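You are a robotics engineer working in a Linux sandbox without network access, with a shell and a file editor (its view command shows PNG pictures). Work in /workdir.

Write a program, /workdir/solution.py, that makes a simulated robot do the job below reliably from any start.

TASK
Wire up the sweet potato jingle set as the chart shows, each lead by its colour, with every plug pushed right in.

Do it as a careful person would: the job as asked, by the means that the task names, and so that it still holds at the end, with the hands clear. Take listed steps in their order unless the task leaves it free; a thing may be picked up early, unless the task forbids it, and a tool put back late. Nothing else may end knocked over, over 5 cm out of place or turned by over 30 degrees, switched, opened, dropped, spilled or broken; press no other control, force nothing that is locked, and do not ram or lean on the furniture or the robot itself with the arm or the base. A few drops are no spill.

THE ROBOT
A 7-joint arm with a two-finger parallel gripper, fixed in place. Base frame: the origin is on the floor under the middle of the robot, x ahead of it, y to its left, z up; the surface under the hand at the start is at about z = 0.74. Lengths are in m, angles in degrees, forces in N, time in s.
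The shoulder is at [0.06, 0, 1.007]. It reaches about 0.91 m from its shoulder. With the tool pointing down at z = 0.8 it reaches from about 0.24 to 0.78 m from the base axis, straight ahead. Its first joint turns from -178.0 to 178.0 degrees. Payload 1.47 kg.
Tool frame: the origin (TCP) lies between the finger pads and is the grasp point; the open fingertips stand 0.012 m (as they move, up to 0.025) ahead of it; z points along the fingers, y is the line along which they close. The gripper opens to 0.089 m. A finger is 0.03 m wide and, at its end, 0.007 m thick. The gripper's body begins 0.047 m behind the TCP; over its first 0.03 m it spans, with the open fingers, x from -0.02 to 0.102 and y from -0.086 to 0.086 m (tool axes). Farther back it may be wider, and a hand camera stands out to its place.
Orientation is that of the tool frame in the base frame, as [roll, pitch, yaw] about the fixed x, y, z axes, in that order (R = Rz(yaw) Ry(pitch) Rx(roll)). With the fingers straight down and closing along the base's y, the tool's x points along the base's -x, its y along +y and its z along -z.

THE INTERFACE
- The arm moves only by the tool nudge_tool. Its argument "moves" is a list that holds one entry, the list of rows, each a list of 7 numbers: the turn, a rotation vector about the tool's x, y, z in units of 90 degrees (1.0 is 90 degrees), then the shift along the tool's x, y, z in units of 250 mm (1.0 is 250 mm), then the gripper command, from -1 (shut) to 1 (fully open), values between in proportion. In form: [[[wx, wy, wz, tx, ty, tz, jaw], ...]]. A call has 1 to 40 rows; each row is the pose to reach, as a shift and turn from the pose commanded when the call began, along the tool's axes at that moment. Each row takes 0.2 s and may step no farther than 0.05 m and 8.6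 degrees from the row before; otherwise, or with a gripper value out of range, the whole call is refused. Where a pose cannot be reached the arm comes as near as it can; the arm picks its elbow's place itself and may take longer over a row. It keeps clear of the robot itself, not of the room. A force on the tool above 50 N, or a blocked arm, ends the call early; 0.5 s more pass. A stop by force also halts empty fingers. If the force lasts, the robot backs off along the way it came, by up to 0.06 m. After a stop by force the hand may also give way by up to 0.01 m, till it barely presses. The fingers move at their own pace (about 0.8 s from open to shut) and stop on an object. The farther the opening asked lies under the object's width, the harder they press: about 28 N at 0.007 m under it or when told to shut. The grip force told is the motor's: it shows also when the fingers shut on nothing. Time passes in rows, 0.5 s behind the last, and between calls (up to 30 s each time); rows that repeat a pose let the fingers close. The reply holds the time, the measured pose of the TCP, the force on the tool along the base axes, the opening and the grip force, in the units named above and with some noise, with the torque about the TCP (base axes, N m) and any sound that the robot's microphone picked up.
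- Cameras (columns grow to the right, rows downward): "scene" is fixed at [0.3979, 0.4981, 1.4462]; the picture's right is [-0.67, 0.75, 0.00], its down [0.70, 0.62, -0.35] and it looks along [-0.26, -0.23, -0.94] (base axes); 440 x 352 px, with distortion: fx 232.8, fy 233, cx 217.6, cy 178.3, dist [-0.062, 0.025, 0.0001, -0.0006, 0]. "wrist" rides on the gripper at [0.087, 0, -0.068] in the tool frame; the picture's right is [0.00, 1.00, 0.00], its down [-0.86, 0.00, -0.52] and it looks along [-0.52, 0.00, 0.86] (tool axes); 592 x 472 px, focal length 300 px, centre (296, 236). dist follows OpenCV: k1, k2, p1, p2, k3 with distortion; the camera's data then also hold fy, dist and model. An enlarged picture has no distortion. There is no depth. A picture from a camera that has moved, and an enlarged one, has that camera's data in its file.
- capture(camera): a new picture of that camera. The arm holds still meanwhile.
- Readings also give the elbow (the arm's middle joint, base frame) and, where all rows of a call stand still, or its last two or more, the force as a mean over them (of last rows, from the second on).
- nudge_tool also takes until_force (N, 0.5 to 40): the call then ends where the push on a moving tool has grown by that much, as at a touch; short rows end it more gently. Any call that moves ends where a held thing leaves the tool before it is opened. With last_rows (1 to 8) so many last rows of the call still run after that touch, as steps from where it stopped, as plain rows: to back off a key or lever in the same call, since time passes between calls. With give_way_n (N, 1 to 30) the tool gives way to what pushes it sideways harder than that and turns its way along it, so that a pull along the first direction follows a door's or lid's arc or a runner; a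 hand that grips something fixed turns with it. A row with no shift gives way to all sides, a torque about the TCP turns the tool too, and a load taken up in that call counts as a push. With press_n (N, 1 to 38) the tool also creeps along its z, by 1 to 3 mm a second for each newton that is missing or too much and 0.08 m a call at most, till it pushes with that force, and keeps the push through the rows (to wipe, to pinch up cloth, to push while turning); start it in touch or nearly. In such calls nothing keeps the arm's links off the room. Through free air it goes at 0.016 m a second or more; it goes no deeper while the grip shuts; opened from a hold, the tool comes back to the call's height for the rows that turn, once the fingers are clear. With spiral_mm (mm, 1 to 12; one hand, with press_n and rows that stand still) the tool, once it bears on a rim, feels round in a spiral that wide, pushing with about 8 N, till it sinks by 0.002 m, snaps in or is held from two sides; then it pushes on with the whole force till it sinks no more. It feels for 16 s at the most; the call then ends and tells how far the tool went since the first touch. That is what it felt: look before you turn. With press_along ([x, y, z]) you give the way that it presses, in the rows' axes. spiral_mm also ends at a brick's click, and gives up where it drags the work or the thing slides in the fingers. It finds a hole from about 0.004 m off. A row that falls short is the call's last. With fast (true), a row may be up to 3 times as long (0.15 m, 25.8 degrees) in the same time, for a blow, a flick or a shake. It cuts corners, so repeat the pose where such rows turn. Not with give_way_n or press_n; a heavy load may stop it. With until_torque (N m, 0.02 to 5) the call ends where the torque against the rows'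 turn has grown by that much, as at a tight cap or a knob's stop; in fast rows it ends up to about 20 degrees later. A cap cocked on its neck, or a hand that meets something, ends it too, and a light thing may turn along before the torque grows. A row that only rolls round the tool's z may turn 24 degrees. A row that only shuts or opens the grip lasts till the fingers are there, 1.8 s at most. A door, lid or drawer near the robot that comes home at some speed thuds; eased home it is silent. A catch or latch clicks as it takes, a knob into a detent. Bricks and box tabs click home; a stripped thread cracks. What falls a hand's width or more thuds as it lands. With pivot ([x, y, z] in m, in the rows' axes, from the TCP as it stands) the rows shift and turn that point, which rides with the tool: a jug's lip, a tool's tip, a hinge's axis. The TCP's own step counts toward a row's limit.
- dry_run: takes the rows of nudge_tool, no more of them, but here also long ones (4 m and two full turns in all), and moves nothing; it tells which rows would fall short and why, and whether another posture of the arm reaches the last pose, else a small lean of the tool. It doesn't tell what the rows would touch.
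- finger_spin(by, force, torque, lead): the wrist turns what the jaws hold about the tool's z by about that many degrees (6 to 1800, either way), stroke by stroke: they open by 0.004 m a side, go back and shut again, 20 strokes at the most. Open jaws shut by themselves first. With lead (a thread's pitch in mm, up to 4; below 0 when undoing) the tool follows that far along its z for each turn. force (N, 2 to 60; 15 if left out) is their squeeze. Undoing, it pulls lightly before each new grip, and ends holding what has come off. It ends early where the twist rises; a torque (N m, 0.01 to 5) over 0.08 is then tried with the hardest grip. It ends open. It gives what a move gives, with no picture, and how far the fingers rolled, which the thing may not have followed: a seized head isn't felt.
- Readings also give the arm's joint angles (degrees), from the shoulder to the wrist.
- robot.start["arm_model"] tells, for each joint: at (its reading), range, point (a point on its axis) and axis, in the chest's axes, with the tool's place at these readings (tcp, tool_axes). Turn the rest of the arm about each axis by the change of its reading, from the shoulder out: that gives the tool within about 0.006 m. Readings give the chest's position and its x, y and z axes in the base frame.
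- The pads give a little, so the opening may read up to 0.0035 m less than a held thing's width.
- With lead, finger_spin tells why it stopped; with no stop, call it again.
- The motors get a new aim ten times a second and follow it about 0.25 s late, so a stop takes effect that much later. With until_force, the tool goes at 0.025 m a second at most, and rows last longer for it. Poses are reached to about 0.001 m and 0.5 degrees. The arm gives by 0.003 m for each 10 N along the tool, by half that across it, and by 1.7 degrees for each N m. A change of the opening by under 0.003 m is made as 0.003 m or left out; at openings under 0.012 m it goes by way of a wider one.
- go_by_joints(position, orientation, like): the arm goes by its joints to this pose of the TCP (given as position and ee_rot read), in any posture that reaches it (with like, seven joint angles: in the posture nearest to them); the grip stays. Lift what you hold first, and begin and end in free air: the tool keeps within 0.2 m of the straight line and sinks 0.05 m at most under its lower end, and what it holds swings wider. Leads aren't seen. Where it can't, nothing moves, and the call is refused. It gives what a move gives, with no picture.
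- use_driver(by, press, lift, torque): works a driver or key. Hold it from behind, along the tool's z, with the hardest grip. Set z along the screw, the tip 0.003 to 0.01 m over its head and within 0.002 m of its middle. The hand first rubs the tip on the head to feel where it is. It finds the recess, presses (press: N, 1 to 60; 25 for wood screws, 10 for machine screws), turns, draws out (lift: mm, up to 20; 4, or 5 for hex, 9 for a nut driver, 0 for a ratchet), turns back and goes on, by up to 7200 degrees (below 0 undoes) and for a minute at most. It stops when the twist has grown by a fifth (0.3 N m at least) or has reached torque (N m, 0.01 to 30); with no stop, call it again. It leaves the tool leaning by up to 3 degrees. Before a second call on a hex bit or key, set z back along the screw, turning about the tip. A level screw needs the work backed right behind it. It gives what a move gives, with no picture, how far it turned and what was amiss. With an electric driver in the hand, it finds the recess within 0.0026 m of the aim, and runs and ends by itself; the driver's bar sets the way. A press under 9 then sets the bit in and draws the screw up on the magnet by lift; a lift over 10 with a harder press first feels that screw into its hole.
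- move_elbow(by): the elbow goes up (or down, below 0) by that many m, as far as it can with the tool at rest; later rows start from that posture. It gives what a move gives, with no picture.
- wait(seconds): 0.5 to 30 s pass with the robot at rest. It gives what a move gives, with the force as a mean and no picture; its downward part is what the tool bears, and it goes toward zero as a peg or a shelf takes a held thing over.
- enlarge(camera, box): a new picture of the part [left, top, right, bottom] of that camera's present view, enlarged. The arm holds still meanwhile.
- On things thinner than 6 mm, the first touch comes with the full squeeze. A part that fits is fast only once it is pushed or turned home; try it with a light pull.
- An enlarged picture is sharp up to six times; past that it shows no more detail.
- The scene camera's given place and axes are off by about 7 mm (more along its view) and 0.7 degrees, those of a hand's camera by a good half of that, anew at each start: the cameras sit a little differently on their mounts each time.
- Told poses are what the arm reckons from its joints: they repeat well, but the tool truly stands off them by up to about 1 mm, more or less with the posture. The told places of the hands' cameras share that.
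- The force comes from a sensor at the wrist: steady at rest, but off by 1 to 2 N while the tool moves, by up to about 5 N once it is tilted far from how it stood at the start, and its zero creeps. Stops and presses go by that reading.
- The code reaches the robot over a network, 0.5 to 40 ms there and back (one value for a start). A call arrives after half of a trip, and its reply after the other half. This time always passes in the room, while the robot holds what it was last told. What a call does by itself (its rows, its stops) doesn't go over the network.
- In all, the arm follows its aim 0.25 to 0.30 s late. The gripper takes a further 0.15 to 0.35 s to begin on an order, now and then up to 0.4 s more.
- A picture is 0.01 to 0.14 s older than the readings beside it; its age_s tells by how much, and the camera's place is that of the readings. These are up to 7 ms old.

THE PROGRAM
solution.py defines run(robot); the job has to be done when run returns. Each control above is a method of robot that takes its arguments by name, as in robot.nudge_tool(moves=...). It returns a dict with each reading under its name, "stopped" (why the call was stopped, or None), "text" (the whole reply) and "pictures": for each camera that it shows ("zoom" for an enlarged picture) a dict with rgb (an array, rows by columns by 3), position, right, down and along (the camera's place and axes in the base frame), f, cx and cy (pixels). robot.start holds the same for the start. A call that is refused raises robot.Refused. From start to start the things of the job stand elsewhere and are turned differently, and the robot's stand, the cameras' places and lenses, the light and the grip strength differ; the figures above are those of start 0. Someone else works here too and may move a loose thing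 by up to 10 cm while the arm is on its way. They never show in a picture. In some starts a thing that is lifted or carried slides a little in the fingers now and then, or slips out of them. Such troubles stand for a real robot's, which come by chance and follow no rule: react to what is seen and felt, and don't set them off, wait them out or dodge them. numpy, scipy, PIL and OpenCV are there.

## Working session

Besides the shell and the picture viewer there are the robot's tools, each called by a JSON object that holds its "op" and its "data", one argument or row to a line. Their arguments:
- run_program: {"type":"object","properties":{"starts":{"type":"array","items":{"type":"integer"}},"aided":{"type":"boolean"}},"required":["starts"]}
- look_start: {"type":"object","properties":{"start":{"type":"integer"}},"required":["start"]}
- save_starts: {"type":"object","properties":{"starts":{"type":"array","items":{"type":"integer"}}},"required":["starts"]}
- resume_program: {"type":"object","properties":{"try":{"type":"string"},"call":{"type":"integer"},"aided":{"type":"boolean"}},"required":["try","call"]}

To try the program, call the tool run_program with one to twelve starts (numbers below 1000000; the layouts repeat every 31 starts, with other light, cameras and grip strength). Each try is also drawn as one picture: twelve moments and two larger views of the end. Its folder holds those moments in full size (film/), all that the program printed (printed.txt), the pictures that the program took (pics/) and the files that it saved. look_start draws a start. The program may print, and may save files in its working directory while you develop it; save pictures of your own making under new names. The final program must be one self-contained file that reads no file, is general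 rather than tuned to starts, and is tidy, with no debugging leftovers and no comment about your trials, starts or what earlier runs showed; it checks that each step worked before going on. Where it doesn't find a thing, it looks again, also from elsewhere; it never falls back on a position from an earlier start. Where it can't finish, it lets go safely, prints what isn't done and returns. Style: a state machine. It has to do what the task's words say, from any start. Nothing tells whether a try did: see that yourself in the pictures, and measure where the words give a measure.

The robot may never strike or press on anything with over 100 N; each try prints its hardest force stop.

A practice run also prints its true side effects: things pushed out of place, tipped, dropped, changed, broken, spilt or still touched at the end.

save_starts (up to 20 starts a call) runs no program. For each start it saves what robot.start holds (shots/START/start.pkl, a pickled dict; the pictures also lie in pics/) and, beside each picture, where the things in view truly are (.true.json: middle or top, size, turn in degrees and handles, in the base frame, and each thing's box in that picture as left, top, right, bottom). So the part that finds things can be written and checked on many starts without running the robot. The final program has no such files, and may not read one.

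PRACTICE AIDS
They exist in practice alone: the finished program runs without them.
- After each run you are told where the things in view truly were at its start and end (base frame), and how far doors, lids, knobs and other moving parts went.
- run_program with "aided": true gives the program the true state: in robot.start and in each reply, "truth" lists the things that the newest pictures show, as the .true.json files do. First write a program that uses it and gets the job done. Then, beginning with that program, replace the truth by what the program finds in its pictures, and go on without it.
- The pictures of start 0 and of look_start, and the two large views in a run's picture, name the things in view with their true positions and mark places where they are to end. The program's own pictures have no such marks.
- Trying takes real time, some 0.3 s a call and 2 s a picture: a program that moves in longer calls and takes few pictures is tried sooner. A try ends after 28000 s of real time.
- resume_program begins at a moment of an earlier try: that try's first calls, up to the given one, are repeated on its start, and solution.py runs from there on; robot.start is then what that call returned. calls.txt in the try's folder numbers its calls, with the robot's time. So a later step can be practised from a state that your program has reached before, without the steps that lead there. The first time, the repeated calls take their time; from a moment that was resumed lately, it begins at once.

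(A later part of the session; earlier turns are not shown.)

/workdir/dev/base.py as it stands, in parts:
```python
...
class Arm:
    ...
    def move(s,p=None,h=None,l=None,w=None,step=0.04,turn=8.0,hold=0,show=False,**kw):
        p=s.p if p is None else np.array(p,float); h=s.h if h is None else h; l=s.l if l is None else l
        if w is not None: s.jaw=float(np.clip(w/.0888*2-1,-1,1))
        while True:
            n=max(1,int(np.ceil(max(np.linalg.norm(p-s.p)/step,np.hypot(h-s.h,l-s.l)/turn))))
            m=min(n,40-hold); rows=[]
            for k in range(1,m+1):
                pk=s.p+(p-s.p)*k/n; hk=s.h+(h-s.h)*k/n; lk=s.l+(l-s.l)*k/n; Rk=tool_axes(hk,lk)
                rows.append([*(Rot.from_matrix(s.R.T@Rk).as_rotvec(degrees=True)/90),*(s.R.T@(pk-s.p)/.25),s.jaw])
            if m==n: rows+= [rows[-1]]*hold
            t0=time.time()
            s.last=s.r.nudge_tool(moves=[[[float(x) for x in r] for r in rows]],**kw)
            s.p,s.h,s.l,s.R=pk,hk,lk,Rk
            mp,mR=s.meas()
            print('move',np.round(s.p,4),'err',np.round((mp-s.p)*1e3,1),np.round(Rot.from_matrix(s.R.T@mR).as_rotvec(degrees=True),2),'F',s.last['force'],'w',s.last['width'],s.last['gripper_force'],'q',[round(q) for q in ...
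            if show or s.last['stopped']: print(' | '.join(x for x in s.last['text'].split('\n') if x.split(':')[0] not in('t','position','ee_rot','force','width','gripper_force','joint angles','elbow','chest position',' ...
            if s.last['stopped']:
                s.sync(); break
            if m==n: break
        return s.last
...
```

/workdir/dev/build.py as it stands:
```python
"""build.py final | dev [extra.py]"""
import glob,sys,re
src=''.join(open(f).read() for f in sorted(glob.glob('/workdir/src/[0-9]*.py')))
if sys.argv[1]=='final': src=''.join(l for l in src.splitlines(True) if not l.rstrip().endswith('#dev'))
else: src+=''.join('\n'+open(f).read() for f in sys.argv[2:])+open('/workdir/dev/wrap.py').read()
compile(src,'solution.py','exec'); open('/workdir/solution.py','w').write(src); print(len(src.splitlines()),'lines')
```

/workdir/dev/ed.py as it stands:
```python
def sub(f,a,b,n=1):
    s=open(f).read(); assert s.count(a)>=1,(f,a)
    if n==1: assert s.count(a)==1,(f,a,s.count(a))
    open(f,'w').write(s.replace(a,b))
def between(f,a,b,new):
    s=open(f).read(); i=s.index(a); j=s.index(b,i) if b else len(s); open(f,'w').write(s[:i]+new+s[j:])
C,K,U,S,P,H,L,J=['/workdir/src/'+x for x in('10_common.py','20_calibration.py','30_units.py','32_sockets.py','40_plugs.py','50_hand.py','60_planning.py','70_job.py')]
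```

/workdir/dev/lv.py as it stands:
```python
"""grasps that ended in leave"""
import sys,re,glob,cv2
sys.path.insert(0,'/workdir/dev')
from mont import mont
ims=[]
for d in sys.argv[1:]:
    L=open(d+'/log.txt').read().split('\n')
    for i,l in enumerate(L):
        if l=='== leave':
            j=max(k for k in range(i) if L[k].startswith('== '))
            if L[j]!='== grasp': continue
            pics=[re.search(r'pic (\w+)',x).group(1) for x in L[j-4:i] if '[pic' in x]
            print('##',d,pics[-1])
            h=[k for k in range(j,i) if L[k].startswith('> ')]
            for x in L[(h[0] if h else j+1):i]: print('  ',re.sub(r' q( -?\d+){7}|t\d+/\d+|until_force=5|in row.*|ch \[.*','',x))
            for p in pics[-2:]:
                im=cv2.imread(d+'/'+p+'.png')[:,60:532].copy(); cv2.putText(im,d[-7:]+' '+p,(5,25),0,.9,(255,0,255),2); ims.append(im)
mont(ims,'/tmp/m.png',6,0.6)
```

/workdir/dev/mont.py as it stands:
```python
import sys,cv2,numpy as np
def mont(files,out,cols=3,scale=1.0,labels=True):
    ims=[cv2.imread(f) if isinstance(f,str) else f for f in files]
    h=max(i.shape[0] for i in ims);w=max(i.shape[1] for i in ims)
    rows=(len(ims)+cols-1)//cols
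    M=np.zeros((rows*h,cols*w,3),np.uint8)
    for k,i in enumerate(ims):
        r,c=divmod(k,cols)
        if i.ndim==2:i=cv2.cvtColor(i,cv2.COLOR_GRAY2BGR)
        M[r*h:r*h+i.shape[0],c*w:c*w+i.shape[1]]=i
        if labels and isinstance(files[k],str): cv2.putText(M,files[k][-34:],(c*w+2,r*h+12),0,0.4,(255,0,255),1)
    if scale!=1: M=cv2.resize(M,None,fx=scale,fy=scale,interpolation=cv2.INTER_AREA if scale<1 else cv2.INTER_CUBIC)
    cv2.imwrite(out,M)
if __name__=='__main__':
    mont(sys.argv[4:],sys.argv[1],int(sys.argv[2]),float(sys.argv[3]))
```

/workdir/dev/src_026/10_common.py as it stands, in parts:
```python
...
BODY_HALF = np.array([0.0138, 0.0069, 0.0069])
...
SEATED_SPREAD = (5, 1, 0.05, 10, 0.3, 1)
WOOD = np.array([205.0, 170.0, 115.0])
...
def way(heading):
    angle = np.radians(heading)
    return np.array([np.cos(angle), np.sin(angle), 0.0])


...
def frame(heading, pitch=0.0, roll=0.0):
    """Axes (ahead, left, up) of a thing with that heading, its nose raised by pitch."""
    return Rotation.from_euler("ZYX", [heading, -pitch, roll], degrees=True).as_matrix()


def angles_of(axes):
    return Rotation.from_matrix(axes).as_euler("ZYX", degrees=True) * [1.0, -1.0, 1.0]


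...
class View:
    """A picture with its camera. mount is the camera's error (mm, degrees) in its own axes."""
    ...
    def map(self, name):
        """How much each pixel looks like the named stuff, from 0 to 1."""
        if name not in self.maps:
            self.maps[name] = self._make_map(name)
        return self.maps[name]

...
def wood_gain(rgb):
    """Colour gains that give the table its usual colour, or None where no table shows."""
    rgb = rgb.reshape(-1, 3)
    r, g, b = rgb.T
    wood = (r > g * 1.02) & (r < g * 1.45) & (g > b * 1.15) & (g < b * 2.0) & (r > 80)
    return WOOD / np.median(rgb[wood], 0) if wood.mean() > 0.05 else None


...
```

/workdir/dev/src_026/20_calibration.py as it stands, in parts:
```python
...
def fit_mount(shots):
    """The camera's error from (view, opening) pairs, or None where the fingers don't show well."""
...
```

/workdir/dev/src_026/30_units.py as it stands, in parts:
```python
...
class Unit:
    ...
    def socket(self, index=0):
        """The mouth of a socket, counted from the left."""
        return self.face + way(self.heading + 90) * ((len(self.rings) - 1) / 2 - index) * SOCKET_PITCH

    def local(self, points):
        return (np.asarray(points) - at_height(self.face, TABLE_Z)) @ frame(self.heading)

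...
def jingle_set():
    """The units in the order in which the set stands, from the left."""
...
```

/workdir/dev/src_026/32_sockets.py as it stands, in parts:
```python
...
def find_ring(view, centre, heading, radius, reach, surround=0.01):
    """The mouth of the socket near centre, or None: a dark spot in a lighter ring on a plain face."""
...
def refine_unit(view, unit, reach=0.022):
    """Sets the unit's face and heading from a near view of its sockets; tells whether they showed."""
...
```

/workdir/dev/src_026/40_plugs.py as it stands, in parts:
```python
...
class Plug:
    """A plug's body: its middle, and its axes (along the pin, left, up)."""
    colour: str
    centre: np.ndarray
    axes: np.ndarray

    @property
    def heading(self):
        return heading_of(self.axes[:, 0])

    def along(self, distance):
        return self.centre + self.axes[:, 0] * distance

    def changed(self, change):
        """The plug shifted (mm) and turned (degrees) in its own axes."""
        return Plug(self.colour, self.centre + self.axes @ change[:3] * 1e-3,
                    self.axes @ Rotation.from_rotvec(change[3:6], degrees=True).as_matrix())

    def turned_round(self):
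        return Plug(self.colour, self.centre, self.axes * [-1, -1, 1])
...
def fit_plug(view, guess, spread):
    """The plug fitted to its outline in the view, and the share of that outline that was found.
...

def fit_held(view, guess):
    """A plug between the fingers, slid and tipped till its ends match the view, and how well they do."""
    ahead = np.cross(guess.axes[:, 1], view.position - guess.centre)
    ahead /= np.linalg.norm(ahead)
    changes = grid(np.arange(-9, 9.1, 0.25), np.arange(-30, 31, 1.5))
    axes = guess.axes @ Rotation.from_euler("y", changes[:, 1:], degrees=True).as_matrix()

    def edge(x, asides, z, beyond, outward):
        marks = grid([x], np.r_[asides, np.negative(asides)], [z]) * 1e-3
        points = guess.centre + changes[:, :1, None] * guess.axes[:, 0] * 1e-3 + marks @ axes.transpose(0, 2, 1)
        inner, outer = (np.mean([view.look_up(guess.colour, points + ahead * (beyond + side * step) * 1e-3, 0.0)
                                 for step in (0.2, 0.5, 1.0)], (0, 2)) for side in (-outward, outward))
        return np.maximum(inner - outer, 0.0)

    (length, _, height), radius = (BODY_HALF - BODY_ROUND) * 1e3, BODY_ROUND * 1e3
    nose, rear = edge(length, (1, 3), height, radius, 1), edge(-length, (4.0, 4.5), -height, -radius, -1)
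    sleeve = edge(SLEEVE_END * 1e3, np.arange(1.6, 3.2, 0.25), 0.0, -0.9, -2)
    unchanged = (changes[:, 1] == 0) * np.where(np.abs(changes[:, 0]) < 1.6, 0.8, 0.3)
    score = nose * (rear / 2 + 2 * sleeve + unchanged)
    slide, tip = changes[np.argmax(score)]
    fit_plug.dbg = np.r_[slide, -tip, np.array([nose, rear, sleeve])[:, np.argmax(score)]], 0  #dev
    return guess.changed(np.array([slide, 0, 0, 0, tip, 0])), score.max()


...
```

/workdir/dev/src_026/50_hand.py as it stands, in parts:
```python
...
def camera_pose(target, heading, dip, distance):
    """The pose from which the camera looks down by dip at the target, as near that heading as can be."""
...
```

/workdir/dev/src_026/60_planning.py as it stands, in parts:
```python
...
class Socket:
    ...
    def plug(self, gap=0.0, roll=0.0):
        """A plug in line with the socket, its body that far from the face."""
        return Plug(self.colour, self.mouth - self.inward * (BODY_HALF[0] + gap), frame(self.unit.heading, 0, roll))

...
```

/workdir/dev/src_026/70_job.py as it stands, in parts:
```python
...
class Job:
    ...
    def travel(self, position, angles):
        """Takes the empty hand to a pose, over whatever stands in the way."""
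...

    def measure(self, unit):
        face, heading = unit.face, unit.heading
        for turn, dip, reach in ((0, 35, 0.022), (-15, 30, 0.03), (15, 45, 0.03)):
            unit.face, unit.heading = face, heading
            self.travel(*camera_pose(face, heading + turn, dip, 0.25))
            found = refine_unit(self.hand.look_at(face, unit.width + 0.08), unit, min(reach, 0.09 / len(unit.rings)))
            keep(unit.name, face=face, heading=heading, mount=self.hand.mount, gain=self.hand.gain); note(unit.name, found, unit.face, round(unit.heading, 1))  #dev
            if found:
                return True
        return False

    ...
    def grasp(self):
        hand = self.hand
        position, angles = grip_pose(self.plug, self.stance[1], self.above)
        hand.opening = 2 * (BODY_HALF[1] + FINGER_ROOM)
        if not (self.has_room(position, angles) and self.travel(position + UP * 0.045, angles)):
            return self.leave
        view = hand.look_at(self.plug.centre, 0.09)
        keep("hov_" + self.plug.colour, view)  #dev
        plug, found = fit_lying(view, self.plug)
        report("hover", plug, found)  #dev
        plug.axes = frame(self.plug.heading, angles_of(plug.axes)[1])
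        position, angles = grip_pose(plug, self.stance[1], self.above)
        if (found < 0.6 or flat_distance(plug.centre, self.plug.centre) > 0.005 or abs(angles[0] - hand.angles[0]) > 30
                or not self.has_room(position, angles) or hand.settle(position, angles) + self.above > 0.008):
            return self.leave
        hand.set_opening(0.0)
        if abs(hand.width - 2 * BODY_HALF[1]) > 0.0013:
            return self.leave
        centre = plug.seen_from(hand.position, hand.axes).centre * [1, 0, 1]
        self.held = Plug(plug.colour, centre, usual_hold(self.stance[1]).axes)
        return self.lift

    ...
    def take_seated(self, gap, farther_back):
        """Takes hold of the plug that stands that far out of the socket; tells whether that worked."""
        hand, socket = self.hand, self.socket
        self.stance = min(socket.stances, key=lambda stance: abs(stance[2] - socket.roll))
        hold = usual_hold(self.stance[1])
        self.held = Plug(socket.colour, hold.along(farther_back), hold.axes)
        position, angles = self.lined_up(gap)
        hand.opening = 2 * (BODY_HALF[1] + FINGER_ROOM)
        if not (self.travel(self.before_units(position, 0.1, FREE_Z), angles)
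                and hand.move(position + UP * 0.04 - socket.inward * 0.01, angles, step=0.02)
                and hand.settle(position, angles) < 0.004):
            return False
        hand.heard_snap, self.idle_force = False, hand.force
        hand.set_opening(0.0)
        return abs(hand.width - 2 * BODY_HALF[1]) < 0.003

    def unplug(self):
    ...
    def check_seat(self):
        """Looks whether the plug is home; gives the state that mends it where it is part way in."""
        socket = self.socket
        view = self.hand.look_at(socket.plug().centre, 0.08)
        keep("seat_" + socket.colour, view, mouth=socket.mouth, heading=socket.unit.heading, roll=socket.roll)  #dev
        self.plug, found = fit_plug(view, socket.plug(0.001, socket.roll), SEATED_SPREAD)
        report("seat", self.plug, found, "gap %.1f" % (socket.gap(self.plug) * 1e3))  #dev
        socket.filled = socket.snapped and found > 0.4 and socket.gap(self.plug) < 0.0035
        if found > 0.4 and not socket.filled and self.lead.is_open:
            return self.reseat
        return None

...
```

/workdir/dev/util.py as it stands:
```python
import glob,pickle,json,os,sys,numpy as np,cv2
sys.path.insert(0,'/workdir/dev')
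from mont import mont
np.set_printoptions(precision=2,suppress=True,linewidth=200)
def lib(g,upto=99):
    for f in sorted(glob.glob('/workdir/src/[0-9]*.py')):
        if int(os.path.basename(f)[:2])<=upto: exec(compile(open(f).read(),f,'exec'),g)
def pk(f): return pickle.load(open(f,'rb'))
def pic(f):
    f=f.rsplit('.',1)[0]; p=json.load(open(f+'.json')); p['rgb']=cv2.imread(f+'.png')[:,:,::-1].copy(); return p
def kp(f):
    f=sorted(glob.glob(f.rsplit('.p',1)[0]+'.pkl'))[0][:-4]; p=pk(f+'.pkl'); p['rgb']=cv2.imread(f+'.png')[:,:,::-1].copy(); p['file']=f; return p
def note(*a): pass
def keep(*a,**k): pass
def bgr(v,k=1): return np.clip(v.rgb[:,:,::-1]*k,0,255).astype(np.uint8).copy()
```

View /tmp/m.png

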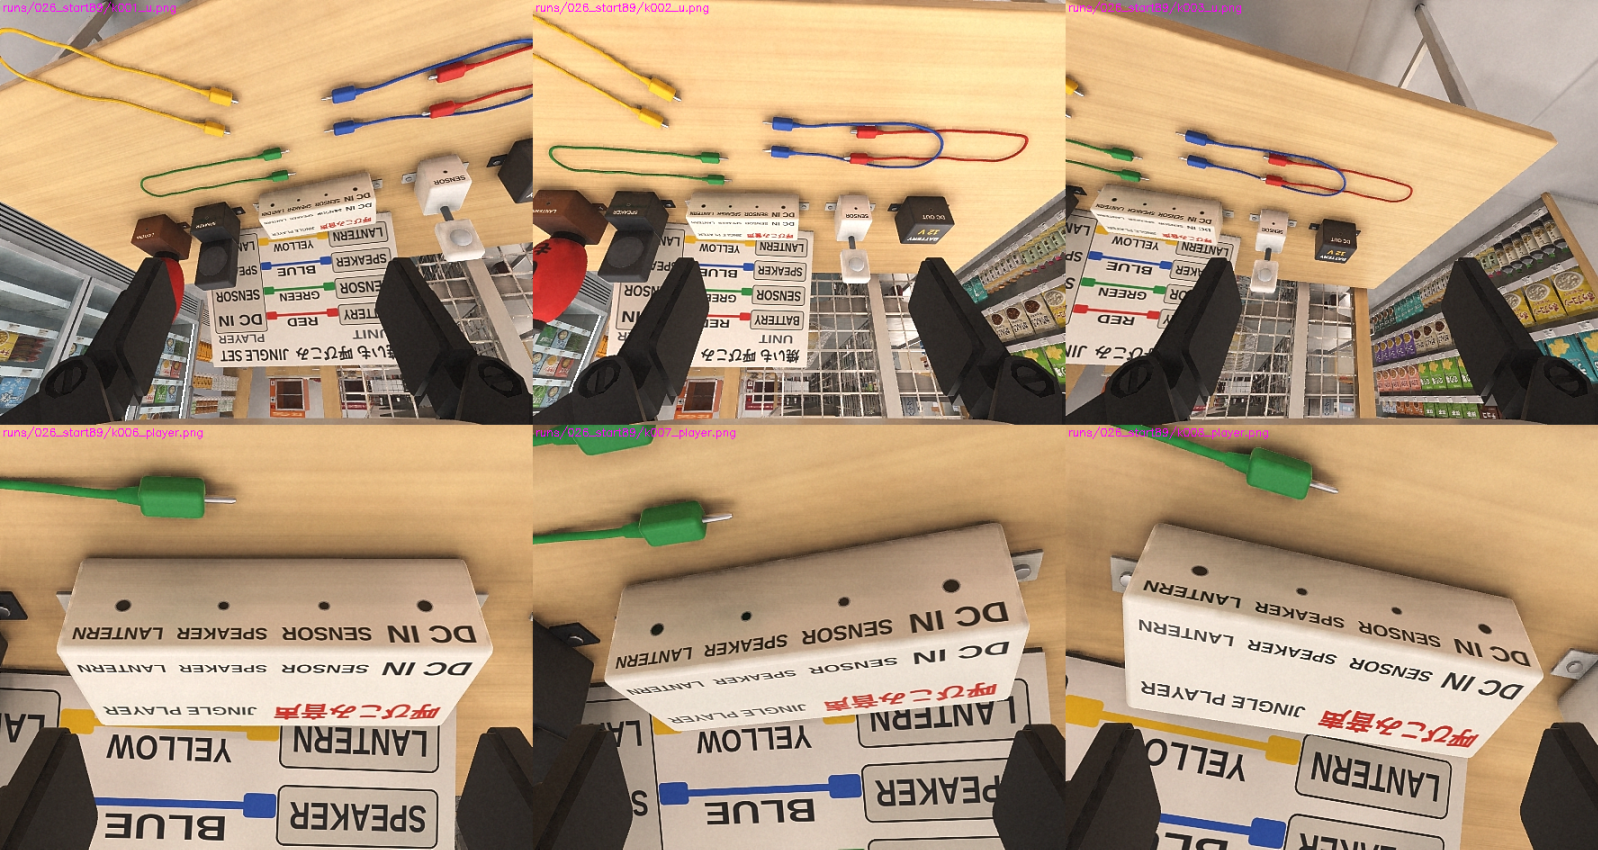

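```bash
cd /workdir && cat > /tmp/t.py <<'E'
import sys; sys.path.insert(0,'/workdir/dev')
from util import *
lib(globals(),60)
d='/workdir/runs/026_start89/'
for k in ('k006','k007','k008','k013','k014','k015'):
    p=kp(d+k+'*.pkl'); v=View(p,p['mount'],p['gain'])
    for depth in (0,-.02):
        u=jingle_set()[2]; u.heading=p['heading']; u.face=p['face']+way(u.heading)*depth
        out=[]
        for i,r in enumerate(u.rings):
            m=find_ring(v,u.socket(i),u.heading,r,.022); out.append((round(float(find_ring.dbg[0]),1),None if m is None else (u.local(m)[:2]*1e3).round().tolist()))
        print(k,depth,out,refine_unit(v,u),u.face.round(4).tolist())
ims=[]
for k in ('k001','k002','k006'):
    p=kp(d+k+'*.pkl'); v=View(p,p['mount'],p['gain'])
    ims+=[bgr(v)]+[np.uint8(np.dstack([v.map(n)]*3)*255) for n in('table','white')]
mont(ims,'/tmp/m.png',3,.7)
E
python3 /tmp/t.py
```

```text
k006 0 [(10.1, [-24.0, 75.0]), (26.0, [-24.0, 26.0]), (25.3, [-23.0, -22.0]), (16.1, [34.0, -48.0])] False [0.4776, 0.5453, 0.774]
k006 -0.02 [(25.4, [-4.0, 75.0]), (44.1, [-4.0, 27.0]), (41.6, [-4.0, -21.0]), (25.3, [-3.0, -69.0])] True [0.459, 0.5306, 0.774]
k007 0 [(28.0, [43.0, 42.0]), (22.3, [-23.0, 27.0]), (31.9, [-23.0, -22.0]), (20.5, [44.0, -61.0])] False [0.4776, 0.5453, 0.774]
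k007 -0.02 [(25.8, [-4.0, 75.0]), (41.7, [-3.0, 27.0]), (38.9, [-3.0, -21.0]), (25.3, [-3.0, -69.0])] True [0.4592, 0.5307, 0.774]
k008 0 [(5.7, None), (5.9, None), (11.8, [-7.0, -50.0]), (5.4, None)] False [0.4776, 0.5453, 0.774]
k008 -0.02 [(25.8, [-4.0, 74.0]), (41.5, [-4.0, 26.0]), (42.6, [-4.0, -22.0]), (25.9, [-3.0, -70.0])] True [0.4592, 0.5303, 0.774]
k013 0 [(6.8, None), (8.3, [26.0, -0.0]), (22.7, [23.0, -58.0]), (20.2, [24.0, -46.0])] False [0.4856, 0.5493, 0.774]
k013 -0.02 [(20.9, [-12.0, 76.0]), (38.4, [-12.0, 28.0]), (35.2, [-12.0, -20.0]), (20.4, [-11.0, -68.0])] True [0.46, 0.5297, 0.774]
k014 0 [(10.5, [32.0, 46.0]), (12.1, [-10.0, -5.0]), (19.6, [32.0, -72.0]), (26.3, [32.0, -57.0])] False [0.4856, 0.5493, 0.774]
k014 -0.02 [(22.4, [-12.0, 78.0]), (39.5, [-12.0, 29.0]), (36.9, [-12.0, -18.0]), (21.8, [-11.0, -67.0])] True [0.4595, 0.5308, 0.774]
k015 0 [(5.4, None), (5.4, None), (6.9, None), (7.1, [6.0, -47.0])] False [0.4856, 0.5493, 0.774]
k015 -0.02 [(15.4, [-13.0, 77.0]), (34.7, [-13.0, 29.0]), (31.9, [-12.0, -19.0]), (16.5, [-12.0, -67.0])] True [0.4591, 0.53, 0.774]
```

View /tmp/m.png

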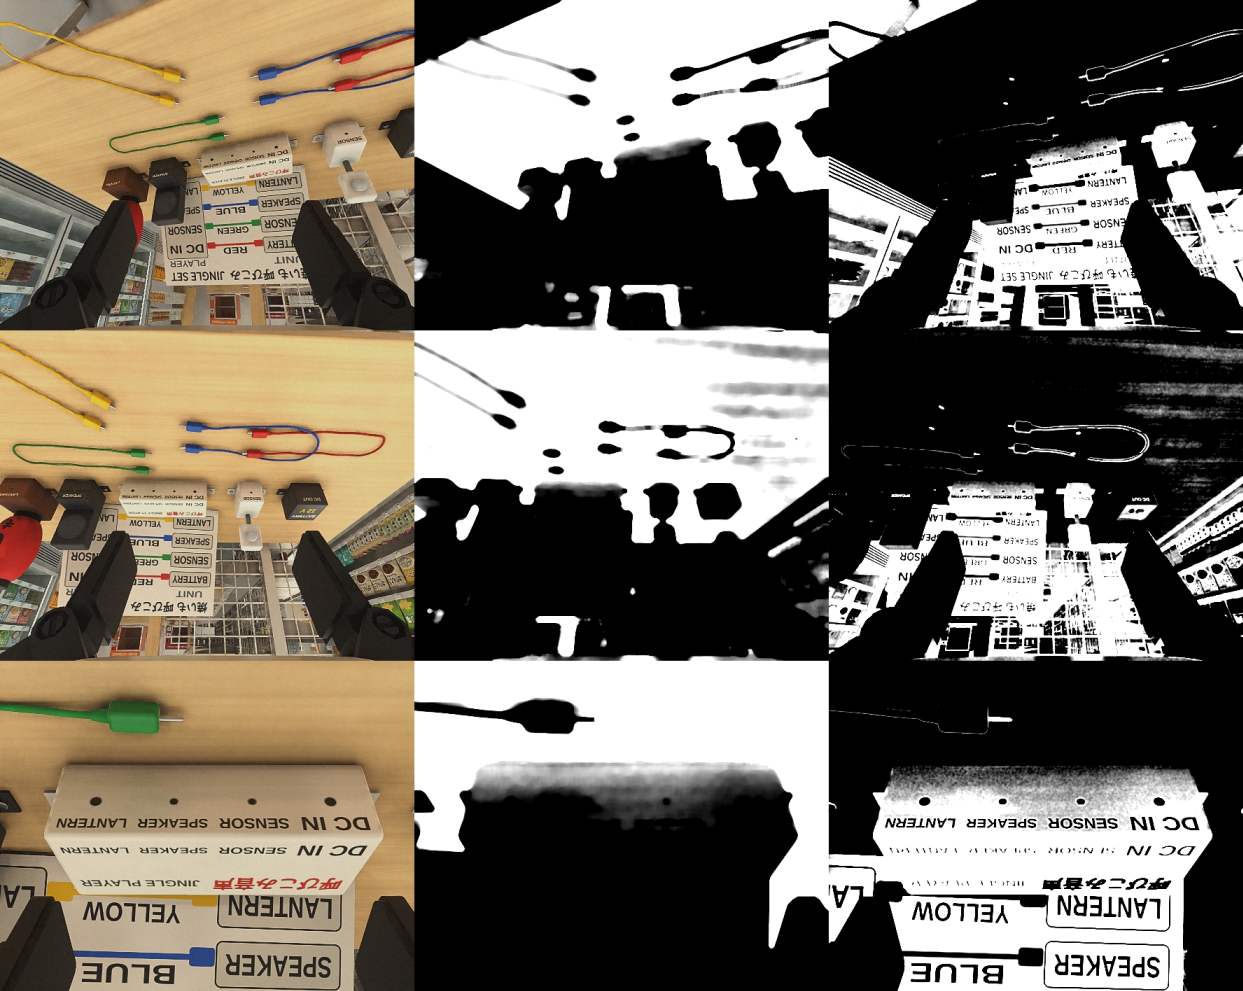

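```bash
cd /workdir && python3 dev/lv.py runs/026_* | cut -c1-120; grep -a -B3 -A2 '#253 ' runs/026_start80/log.txt | cut -c1-250; grep -a -A12 'k012_top' runs/026_start69/log.txt | cut -c1-200
```

```text
## runs/026_start64 k053_hov_green
   > hover green [0.2805 0.3197 0.7498] a 122 -7.0 -35 q1.00 
     #296  0.2846 0.3141 0.7947 a 121 6 -0 F 0 -0 -0 w28.1 
     #297  0.2843 0.3132 0.7823 a 121 6 -0 F 0 -0 1 w27.6  stopped 
     #298  0.2855 0.3136 0.7803 a 121 6 -0 F 0 -0 2 w27.6  stopped 
## runs/026_start65 k058_hov_blue
   > hover blue [0.4895 0.2534 0.7486] a 125 0.5 -58 q1.00 
     #299  0.4955 0.2447 0.7892 a 124 15 -0 F 0 0 1 w28.0 
     #300  0.4956 0.2441 0.7715 a 124 15 -0 F 0 0 1 w28.0  
     #301  0.4955 0.2441 0.7715 a 124 15 -0 F 0 0 1 w19.2 
## runs/026_start68 k064_hov_blue
   > hover blue [0.3236 0.3684 0.7484] a 172 0.3 -28 q1.00 
     #353  0.3300 0.3670 0.7871 a 171 3 0 F -0 -0 -0 w28.1 
     #354  0.3304 0.3672 0.7688 a 171 3 -0 F -1 -0 -0 w28.1  
     #355  0.3304 0.3671 0.7688 a 171 3 -0 F -1 -0 -0 w18.7 
## runs/026_start68 k073_hov_blue
   > hover blue [0.2835 0.4667 0.7482] a 167 -0.2 -20 q0.98 
     #402  0.2894 0.4653 0.7905 a 167 3 0 F -1 0 -0 w27.5 
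     #403  0.2902 0.4656 0.7715 a 167 3 0 F -1 -0 0 w27.5  
     #404  0.2903 0.4656 0.7717 a 167 3 0 F -1 -0 0 w15.1 
## runs/026_start68 k082_hov_blue
   > hover blue [0.3254 0.3193 0.7485] a 180 0.2 -54 q1.00 
     #455  0.3322 0.3187 0.7865 a 179 3 0 F -1 -0 -0 w27.2 
     #456  0.3322 0.3188 0.7696 a 179 3 -0 F -1 0 -0 w27.2  
     #457  0.3322 0.3187 0.7696 a 179 3 -0 F -1 0 -0 w19.3 
## runs/026_start68 k091_hov_blue
   > hover blue [0.235  0.4406 0.7486] a 178 0.1 -33 q1.00 
     #507  0.2410 0.4411 0.7905 a 178 3 -0 F -1 0 -0 w27.5 
     #508  0.2415 0.4400 0.7727 a 179 3 -0 F -1 -0 -0 w27.5  
     #509  0.2415 0.4402 0.7729 a 179 4 -0 F -1 -0 0 w15.1 
## runs/026_start69 k012_top_blue
## runs/026_start71 k063_hov_red
   > hover red [0.2214 0.4032 0.7545] a -118 -27.6 22 q0.70 
     #346  0.2180 0.3995 0.7977 a -134 -24 -0 F -1 -0 -1 w27.7 
     #347  0.2184 0.3993 0.7787 a -133 -25 0 F -0 -1 1 w27.7  
     #348  0.2185 0.3992 0.7780 a -133 -25 0 F -1 -1 -1 w3.3 
== let_go
  #252 t595/1007 0.2707 0.4352 0.9406 a 42 11 16 F -0 -0 -0 w28.0 q 165 16 -108 130 40 46 168 until_force=4 
== choose
  #253 t596/1008 0.2374 0.4007 1.0539 a 42 11 16 F -0 0 -0 w28.0 q 175 36 -129 125 46 73 167  out of reach, approached as far as the arm can: row 4 (row 4: the arm would meet the robot's body; short by 0.007 m and 0.0 degrees)
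  #254 t600/1011 0.1706 0.3809 1.1493 a -135 -13 -0 F -0 -0 -0 w28.0 q 80 -23 -1 113 -8 79 34 position=[0.17068141352772853, 0.38099234193060555, 1.1496532229856395] orientation=[180.0, -13.137020854872993, 45.30230250438445] like=[73.80098380411829,
  #255 t602/1012 0.1706 0.3812 1.1498 a -135 -13 0 F -0 -0 0 w88.8 q 80 -24 -1 113 -8 79 34 
   [pic k012_top_blue]
> top blue [0.2551 0.4617 0.7469] a -82 -0.0 -0 q1.00 ch [-0.1 -0.2  0.  -0.   0.  -2.2  0. ]  0.0 0.0
stance speaker (44.99999999999999, 15.0, 0.0)
== grasp
== leave
== let_go
== choose
  #46 t86/145 0.2210 0.4134 1.0603 a -113 -29 0 F -0 -0 0 w27.6 q 67 -28 2 139 0 40 1 
  #47 t88/146 0.2408 0.3113 1.1498 a -135 -13 -0 F -0 -0 0 w27.6 q 58 -32 3 120 -2 79 16 position=[0.24103624540266866, 0.3118301059191934, 1.1496456268340265] orientation=[180.0, -13.13227855353778, 
  #48 t89/147 0.2412 0.3123 1.1493 a -135 -13 0 F 0 -0 0 w88.3 q 58 -31 3 119 -2 79 16 
   [pic k013_t]
   [pic k014_t]
option red [0.1733 0.3061 0.747 ] -70 s0.93 0.0 0.0 True True
```

View /tmp/m.png

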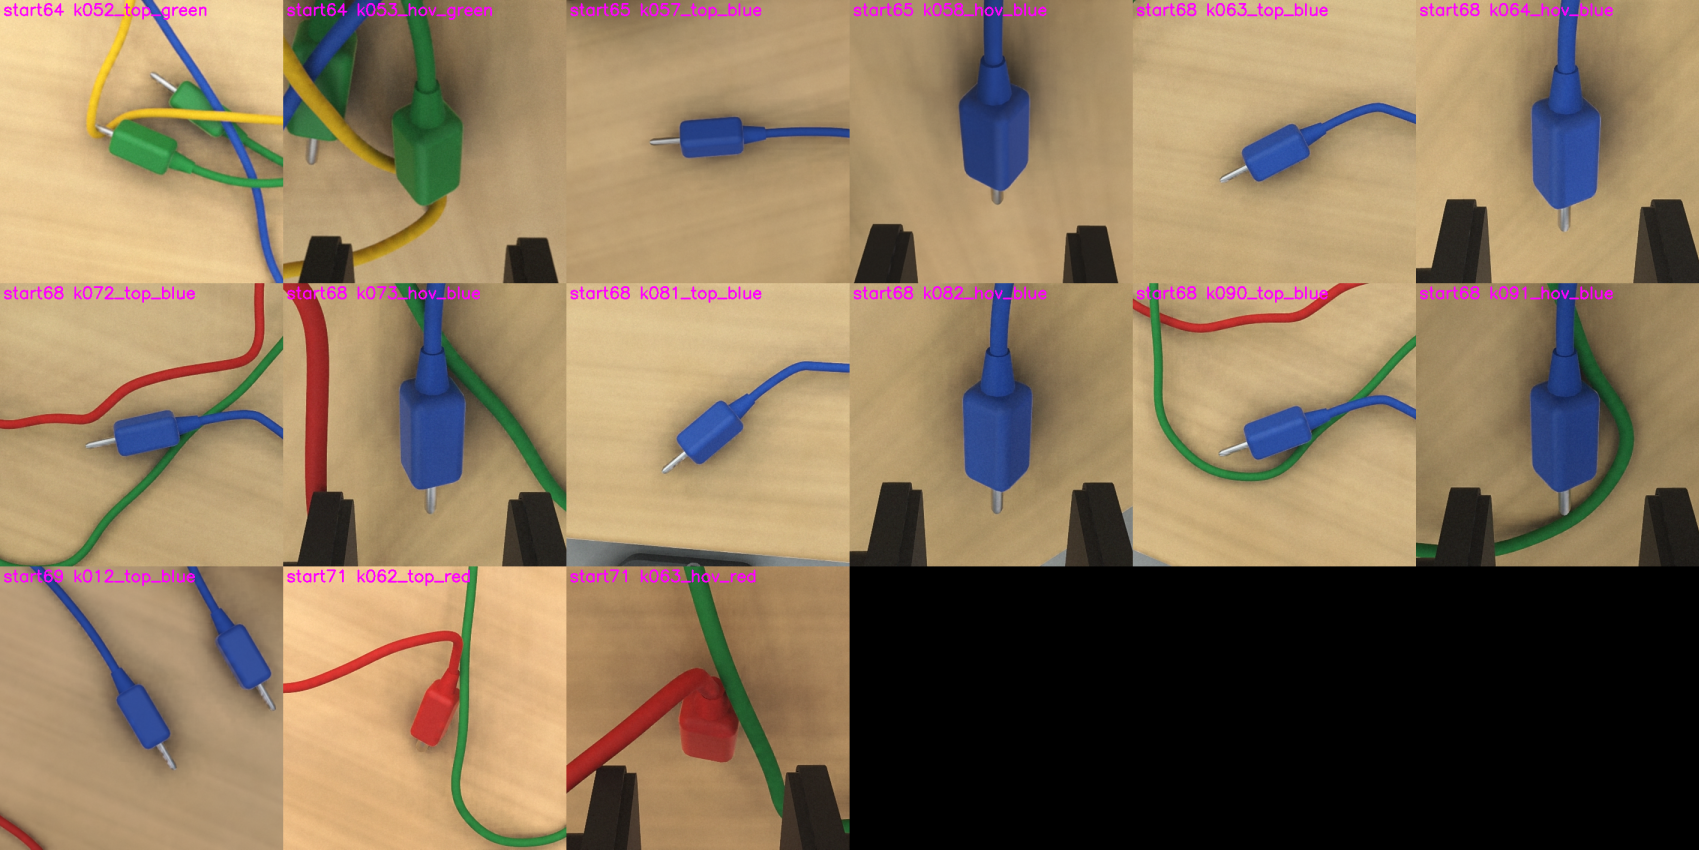

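```bash
cd /workdir && python3 - <<'E'
import sys; sys.path.insert(0,'dev')
from ed import *
sub(P,'''    def along(self, distance):''','''    @property
    def width(self):
        """How wide the body is from side to side: the more so, the more it is rolled onto an edge."""
        return 2 * np.abs(way(self.heading + 90) @ self.axes) @ BODY_HALF

    def along(self, distance):''')
sub(J,'''        plug.axes = frame(self.plug.heading, angles_of(plug.axes)[1])
''','''        width, plug.axes = plug.width, frame(self.plug.heading, angles_of(plug.axes)[1])
''')
sub(J,'''        if abs(hand.width - 2 * BODY_HALF[1]) > 0.0013:
''','''        if not 2 * BODY_HALF[1] - 0.0013 < hand.width < width + 0.0013:
''')
sub(J,'''        return abs(hand.width - 2 * BODY_HALF[1]) < 0.003
''','''        return 0.8 < hand.width / (2 * BODY_HALF[1]) < 1.5
''')
sub(J,'''        self.plug, found = fit_plug(view, socket.plug(0.001, socket.roll), SEATED_SPREAD)
''','''        self.plug, found = fit_seated(view, socket.plug(0.001, socket.roll))
''')
sub(P,'''def fit_held(view, guess):''','''def fit_seated(view, guess):
    """A plug in a socket, rolled as guessed or with an edge on top, and how well it fits."""
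    fits = [fit_plug(view, guess.changed(np.array([0, 0, 0, roll, 0, 0])), SEATED_SPREAD) for roll in (0, 45)]
    return fits[1] if fits[1][1] > fits[0][1] + 0.1 else fits[0]


def fit_held(view, guess):''')
between(J,'''    def measure(self, unit):''','''            self.travel(*camera_pose(face''','''    def measure(self, unit):
        """Looks for the unit's sockets, first in line with the others; tells whether they showed."""
        alone, heading = unit.face, unit.heading
        in_row = alone + way(heading) * np.median([unit.local(other.face)[0] for other in self.units.values()])
        for face, turn, dip, reach in ((in_row, 0, 35, 0.022), (in_row, -15, 30, 0.03), (alone, 15, 45, 0.03)):
            unit.face, unit.heading = face, heading
''')
E
python3 dev/build.py dev; ls shots/0 shots/0/pics; cat runs/026_start68/calls.txt | sed -n '350,356p'; grep -a -n -B3 -A3 'k061_t' runs/026_start68/log.txt | cut -c1-100
```

```text
1604 lines
shots/0:
pics
start.pkl

shots/0/pics:
000_scene.json
000_scene.png
000_scene.true.json
000_wrist.json
000_wrist.png
000_wrist.true.json
350 867.3 s nudge_tool
351 868.4 s nudge_tool
352 868.5 s enlarge
353 870.0 s nudge_tool
354 872.4 s nudge_tool
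355 874.6 s nudge_tool
356 876.4 s nudge_tool
563-  #343 t853/1469 0.5006 0.2777 1.0595 a 45 25 -1 F 1 0 -0 w28.1 q 35 -10 -4 121 7 45 162 
564-  #344 t856/1471 0.2600 0.3300 1.1589 a -135 -24 0 F -1 0 -0 w28.1 q 60 -34 2 124 -6 68 18 posit
565-  #345 t858/1472 0.2606 0.3291 1.1600 a -135 -23 0 F -1 0 -0 w88.4 q 60 -34 2 124 -6 68 18 
566:   [pic k061_t]
567-   [pic k062_t]
568-option blue [0.3261 0.3693 0.747 ] 170 s0.86 0.0 0.0 False True
569-== inspect
```

{"op": "save_starts", "data": {
  "starts": [89,100,101,102,103,104,105,106,107,108,109,110,111,112,113,114,115,116,117,118]
}}

```text
shots/89: start.pkl, pics/000_scene.true.json, pics/000_wrist.true.json
shots/100: start.pkl, pics/000_scene.true.json, pics/000_wrist.true.json
shots/101: start.pkl, pics/000_scene.true.json, pics/000_wrist.true.json
shots/102: start.pkl, pics/000_scene.true.json, pics/000_wrist.true.json
shots/103: start.pkl, pics/000_scene.true.json, pics/000_wrist.true.json
shots/104: start.pkl, pics/000_scene.true.json, pics/000_wrist.true.json
shots/105: start.pkl, pics/000_scene.true.json, pics/000_wrist.true.json
shots/106: start.pkl, pics/000_scene.true.json, pics/000_wrist.true.json
shots/107: start.pkl, pics/000_scene.true.json, pics/000_wrist.true.json
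shots/108: start.pkl, pics/000_scene.true.json, pics/000_wrist.true.json
shots/109: start.pkl, pics/000_scene.true.json, pics/000_wrist.true.json
shots/110: start.pkl, pics/000_scene.true.json, pics/000_wrist.true.json
shots/111: start.pkl, pics/000_scene.true.json, pics/000_wrist.true.json
shots/112: start.pkl, pics/000_scene.true.json, pics/000_wrist.true.json
shots/113: start.pkl, pics/000_scene.true.json, pics/000_wrist.true.json
shots/114: start.pkl, pics/000_scene.true.json, pics/000_wrist.true.json
shots/115: start.pkl, pics/000_scene.true.json, pics/000_wrist.true.json
shots/116: start.pkl, pics/000_scene.true.json, pics/000_wrist.true.json
shots/117: start.pkl, pics/000_scene.true.json, pics/000_wrist.true.json
shots/118: start.pkl, pics/000_scene.true.json, pics/000_wrist.true.json
```

{"op": "save_starts", "data": {
  "starts": [119,120,121,122,123,124,125,126,127,128,129,130,131,132,133,134,135,136,137,138]
}}

```text
shots/119: start.pkl, pics/000_scene.true.json, pics/000_wrist.true.json
shots/120: start.pkl, pics/000_scene.true.json, pics/000_wrist.true.json
shots/121: start.pkl, pics/000_scene.true.json, pics/000_wrist.true.json
shots/122: start.pkl, pics/000_scene.true.json, pics/000_wrist.true.json
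shots/123: start.pkl, pics/000_scene.true.json, pics/000_wrist.true.json
shots/124: start.pkl, pics/000_scene.true.json, pics/000_wrist.true.json
shots/125: start.pkl, pics/000_scene.true.json, pics/000_wrist.true.json
shots/126: start.pkl, pics/000_scene.true.json, pics/000_wrist.true.json
shots/127: start.pkl, pics/000_scene.true.json, pics/000_wrist.true.json
shots/128: start.pkl, pics/000_scene.true.json, pics/000_wrist.true.json
shots/129: start.pkl, pics/000_scene.true.json, pics/000_wrist.true.json
shots/130: start.pkl, pics/000_scene.true.json, pics/000_wrist.true.json
shots/131: start.pkl, pics/000_scene.true.json, pics/000_wrist.true.json
shots/132: start.pkl, pics/000_scene.true.json, pics/000_wrist.true.json
shots/133: start.pkl, pics/000_scene.true.json, pics/000_wrist.true.json
shots/134: start.pkl, pics/000_scene.true.json, pics/000_wrist.true.json
shots/135: start.pkl, pics/000_scene.true.json, pics/000_wrist.true.json
shots/136: start.pkl, pics/000_scene.true.json, pics/000_wrist.true.json
shots/137: start.pkl, pics/000_scene.true.json, pics/000_wrist.true.json
shots/138: start.pkl, pics/000_scene.true.json, pics/000_wrist.true.json
```

{"op": "save_starts", "data": {
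  "starts": [139,140,141,142,143,144,145,146,147,148,149,150,151,152,153,154,155,156,157,158]
}}

```text
shots/139: start.pkl, pics/000_scene.true.json, pics/000_wrist.true.json
shots/140: start.pkl, pics/000_scene.true.json, pics/000_wrist.true.json
shots/141: start.pkl, pics/000_scene.true.json, pics/000_wrist.true.json
shots/142: start.pkl, pics/000_scene.true.json, pics/000_wrist.true.json
shots/143: start.pkl, pics/000_scene.true.json, pics/000_wrist.true.json
shots/144: start.pkl, pics/000_scene.true.json, pics/000_wrist.true.json
shots/145: start.pkl, pics/000_scene.true.json, pics/000_wrist.true.json
shots/146: start.pkl, pics/000_scene.true.json, pics/000_wrist.true.json
shots/147: start.pkl, pics/000_scene.true.json, pics/000_wrist.true.json
shots/148: start.pkl, pics/000_scene.true.json, pics/000_wrist.true.json
shots/149: start.pkl, pics/000_scene.true.json, pics/000_wrist.true.json
shots/150: start.pkl, pics/000_scene.true.json, pics/000_wrist.true.json
shots/151: start.pkl, pics/000_scene.true.json, pics/000_wrist.true.json
shots/152: start.pkl, pics/000_scene.true.json, pics/000_wrist.true.json
shots/153: start.pkl, pics/000_scene.true.json, pics/000_wrist.true.json
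shots/154: start.pkl, pics/000_scene.true.json, pics/000_wrist.true.json
shots/155: start.pkl, pics/000_scene.true.json, pics/000_wrist.true.json
shots/156: start.pkl, pics/000_scene.true.json, pics/000_wrist.true.json
shots/157: start.pkl, pics/000_scene.true.json, pics/000_wrist.true.json
shots/158: start.pkl, pics/000_scene.true.json, pics/000_wrist.true.json
```

{"op": "save_starts", "data": {
  "starts": [159,160,161,162,163,164,165,166,167,168,169,170,171,172,173,174,175,176,177,178]
}}

```text
shots/159: start.pkl, pics/000_scene.true.json, pics/000_wrist.true.json
shots/160: start.pkl, pics/000_scene.true.json, pics/000_wrist.true.json
shots/161: start.pkl, pics/000_scene.true.json, pics/000_wrist.true.json
shots/162: start.pkl, pics/000_scene.true.json, pics/000_wrist.true.json
shots/163: start.pkl, pics/000_scene.true.json, pics/000_wrist.true.json
shots/164: start.pkl, pics/000_scene.true.json, pics/000_wrist.true.json
shots/165: start.pkl, pics/000_scene.true.json, pics/000_wrist.true.json
shots/166: start.pkl, pics/000_scene.true.json, pics/000_wrist.true.json
shots/167: start.pkl, pics/000_scene.true.json, pics/000_wrist.true.json
shots/168: start.pkl, pics/000_scene.true.json, pics/000_wrist.true.json
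shots/169: start.pkl, pics/000_scene.true.json, pics/000_wrist.true.json
shots/170: start.pkl, pics/000_scene.true.json, pics/000_wrist.true.json
shots/171: start.pkl, pics/000_scene.true.json, pics/000_wrist.true.json
shots/172: start.pkl, pics/000_scene.true.json, pics/000_wrist.true.json
shots/173: start.pkl, pics/000_scene.true.json, pics/000_wrist.true.json
shots/174: start.pkl, pics/000_scene.true.json, pics/000_wrist.true.json
shots/175: start.pkl, pics/000_scene.true.json, pics/000_wrist.true.json
shots/176: start.pkl, pics/000_scene.true.json, pics/000_wrist.true.json
shots/177: start.pkl, pics/000_scene.true.json, pics/000_wrist.true.json
shots/178: start.pkl, pics/000_scene.true.json, pics/000_wrist.true.json
```

{"op": "save_starts", "data": {
  "starts": [179,180,181,182,183,184,185,186,187,188,189,190,191,192,193,194,195,196,197,198]
}}

```text
shots/179: start.pkl, pics/000_scene.true.json, pics/000_wrist.true.json
shots/180: start.pkl, pics/000_scene.true.json, pics/000_wrist.true.json
shots/181: start.pkl, pics/000_scene.true.json, pics/000_wrist.true.json
shots/182: start.pkl, pics/000_scene.true.json, pics/000_wrist.true.json
shots/183: start.pkl, pics/000_scene.true.json, pics/000_wrist.true.json
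shots/184: start.pkl, pics/000_scene.true.json, pics/000_wrist.true.json
shots/185: start.pkl, pics/000_scene.true.json, pics/000_wrist.true.json
shots/186: start.pkl, pics/000_scene.true.json, pics/000_wrist.true.json
shots/187: start.pkl, pics/000_scene.true.json, pics/000_wrist.true.json
shots/188: start.pkl, pics/000_scene.true.json, pics/000_wrist.true.json
shots/189: start.pkl, pics/000_scene.true.json, pics/000_wrist.true.json
shots/190: start.pkl, pics/000_scene.true.json, pics/000_wrist.true.json
shots/191: start.pkl, pics/000_scene.true.json, pics/000_wrist.true.json
shots/192: start.pkl, pics/000_scene.true.json, pics/000_wrist.true.json
shots/193: start.pkl, pics/000_scene.true.json, pics/000_wrist.true.json
shots/194: start.pkl, pics/000_scene.true.json, pics/000_wrist.true.json
shots/195: start.pkl, pics/000_scene.true.json, pics/000_wrist.true.json
shots/196: start.pkl, pics/000_scene.true.json, pics/000_wrist.true.json
shots/197: start.pkl, pics/000_scene.true.json, pics/000_wrist.true.json
shots/198: start.pkl, pics/000_scene.true.json, pics/000_wrist.true.json
```

```bash
cd /workdir && cat > dev/cams.py <<'E'
import sys; sys.path.insert(0,'/workdir/dev')
from util import *
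lib(globals(),30)
rows=[]
for s in [89]+list(range(100,199)):
    st=pk('/workdir/shots/%d/start.pkl'%s); p=st['pictures']['wrist']; rgb=p['rgb'].astype(np.float32)
    g=wood_gain(rgb)
    if g is None: print(s,'nowood'); continue
    w=WOOD/g; v=View(p,gain=g); t=cv2.erode(np.uint8(v.map('table')>.9),np.ones((9,9)))>0
    grey=rgb.mean(2); noise=np.median(np.abs(grey-cv2.GaussianBlur(grey,(0,0),1.5))[t])
    gx=np.hypot(*np.gradient(grey)); gb=np.hypot(*np.gradient(cv2.GaussianBlur(grey,(0,0),2)))
    sharp=np.percentile(gx,99.7)/np.percentile(gb,99.7)
    fin=np.median(grey[330:400,100:140])
    m=fit_mount([(v,st['width'])]); m=np.full(6,np.nan) if m is None else m
    rows.append([s,w.mean(),(w[0]-w[2])/w.sum(),(w[0]+w[2]-2*w[1])/w.sum(),noise,sharp,fin,np.linalg.norm(m[:2]),p['f']])
R=np.array(rows); print(R[0])
for i,n in enumerate('bright warm magenta noise sharp finger mount f'.split(),1):
    o=np.argsort(R[:,i]); print(n,'low',[(int(R[j,0]),round(float(R[j,i]),3)) for j in o[:3]],'med',np.nanmedian(R[:,i]).round(3),'high',[(int(R[j,0]),round(float(R[j,i]),3)) for j in o[-3:]])
E
python3 dev/cams.py
```

```text
[ 89.   191.67   0.17  -0.02   1.68   4.48  36.67   4.92 300.3 ]
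bright low [(179, 138.333), (183, 138.333), (152, 138.667)] med 171.167 high [(164, 207.333), (153, 208.0), (196, 210.0)]
warm low [(138, 0.077), (120, 0.079), (111, 0.094)] med 0.147 high [(137, 0.194), (100, 0.195), (136, 0.207)]
magenta low [(111, -0.069), (120, -0.055), (118, -0.054)] med -0.033 high [(148, -0.007), (174, 0.002), (136, 0.011)]
noise low [(137, 0.703), (107, 0.712), (104, 0.73)] med 1.125 high [(145, 1.726), (106, 1.73), (161, 1.884)]
sharp low [(137, 2.111), (168, 2.135), (104, 2.159)] med 3.221 high [(133, 5.224), (175, 5.411), (183, 5.603)]
finger low [(179, 26.667), (183, 27.0), (135, 27.333)] med 34.333 high [(136, 151.0), (175, 155.667), (103, 163.667)]
mount low [(192, 0.237), (142, 0.593), (181, 0.706)] med 3.199 high [(160, nan), (149, nan), (104, nan)]
f low [(89, 300.3), (100, 300.3), (101, 300.3)] med 300.3 high [(196, 300.3), (197, 300.3), (198, 300.3)]
```

```bash
cd /workdir && python3 - <<'E'
import sys; sys.path.insert(0,'/workdir/dev')
from util import *
lib(globals(),30)
ims=[]
for s in (179,183,196,153,138,120,111,136,137,161,104,175):
    st=pk('/workdir/shots/%d/start.pkl'%s); im=st['pictures']['wrist']['rgb'][:,:,::-1].copy(); cv2.putText(im,'%d w%.3f'%(s,st['width']),(5,30),0,1,(255,0,255),2); ims.append(im)
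mont(ims,'/tmp/m.png',4,.6)
S=[pk('/workdir/shots/%d/start.pkl'%s) for s in range(100,199)]
print(sorted(round(s['width'],3) for s in S)[::8]); P=np.array([s['position'] for s in S]); print(P.min(0),P.max(0)); P=np.array([s['chest position'] for s in S]); print(P.min(0)*1e3,P.max(0)*1e3); P=np.array([s['ee_rot'] for s in S]); print(np.abs(P).min(0),np.abs(P).max(0))
E
```

```text
[0.089, 0.089, 0.089, 0.089, 0.089, 0.089, 0.089, 0.089, 0.089, 0.089, 0.089, 0.089, 0.089]
[-0.08 -0.03  1.  ] [0.47 0.53 1.11]
[  -0.2   -0.2 1006.8] [   0.3    0.2 1007.2]
[179.7   0.  179.7] [180.    0.2 180. ]
```

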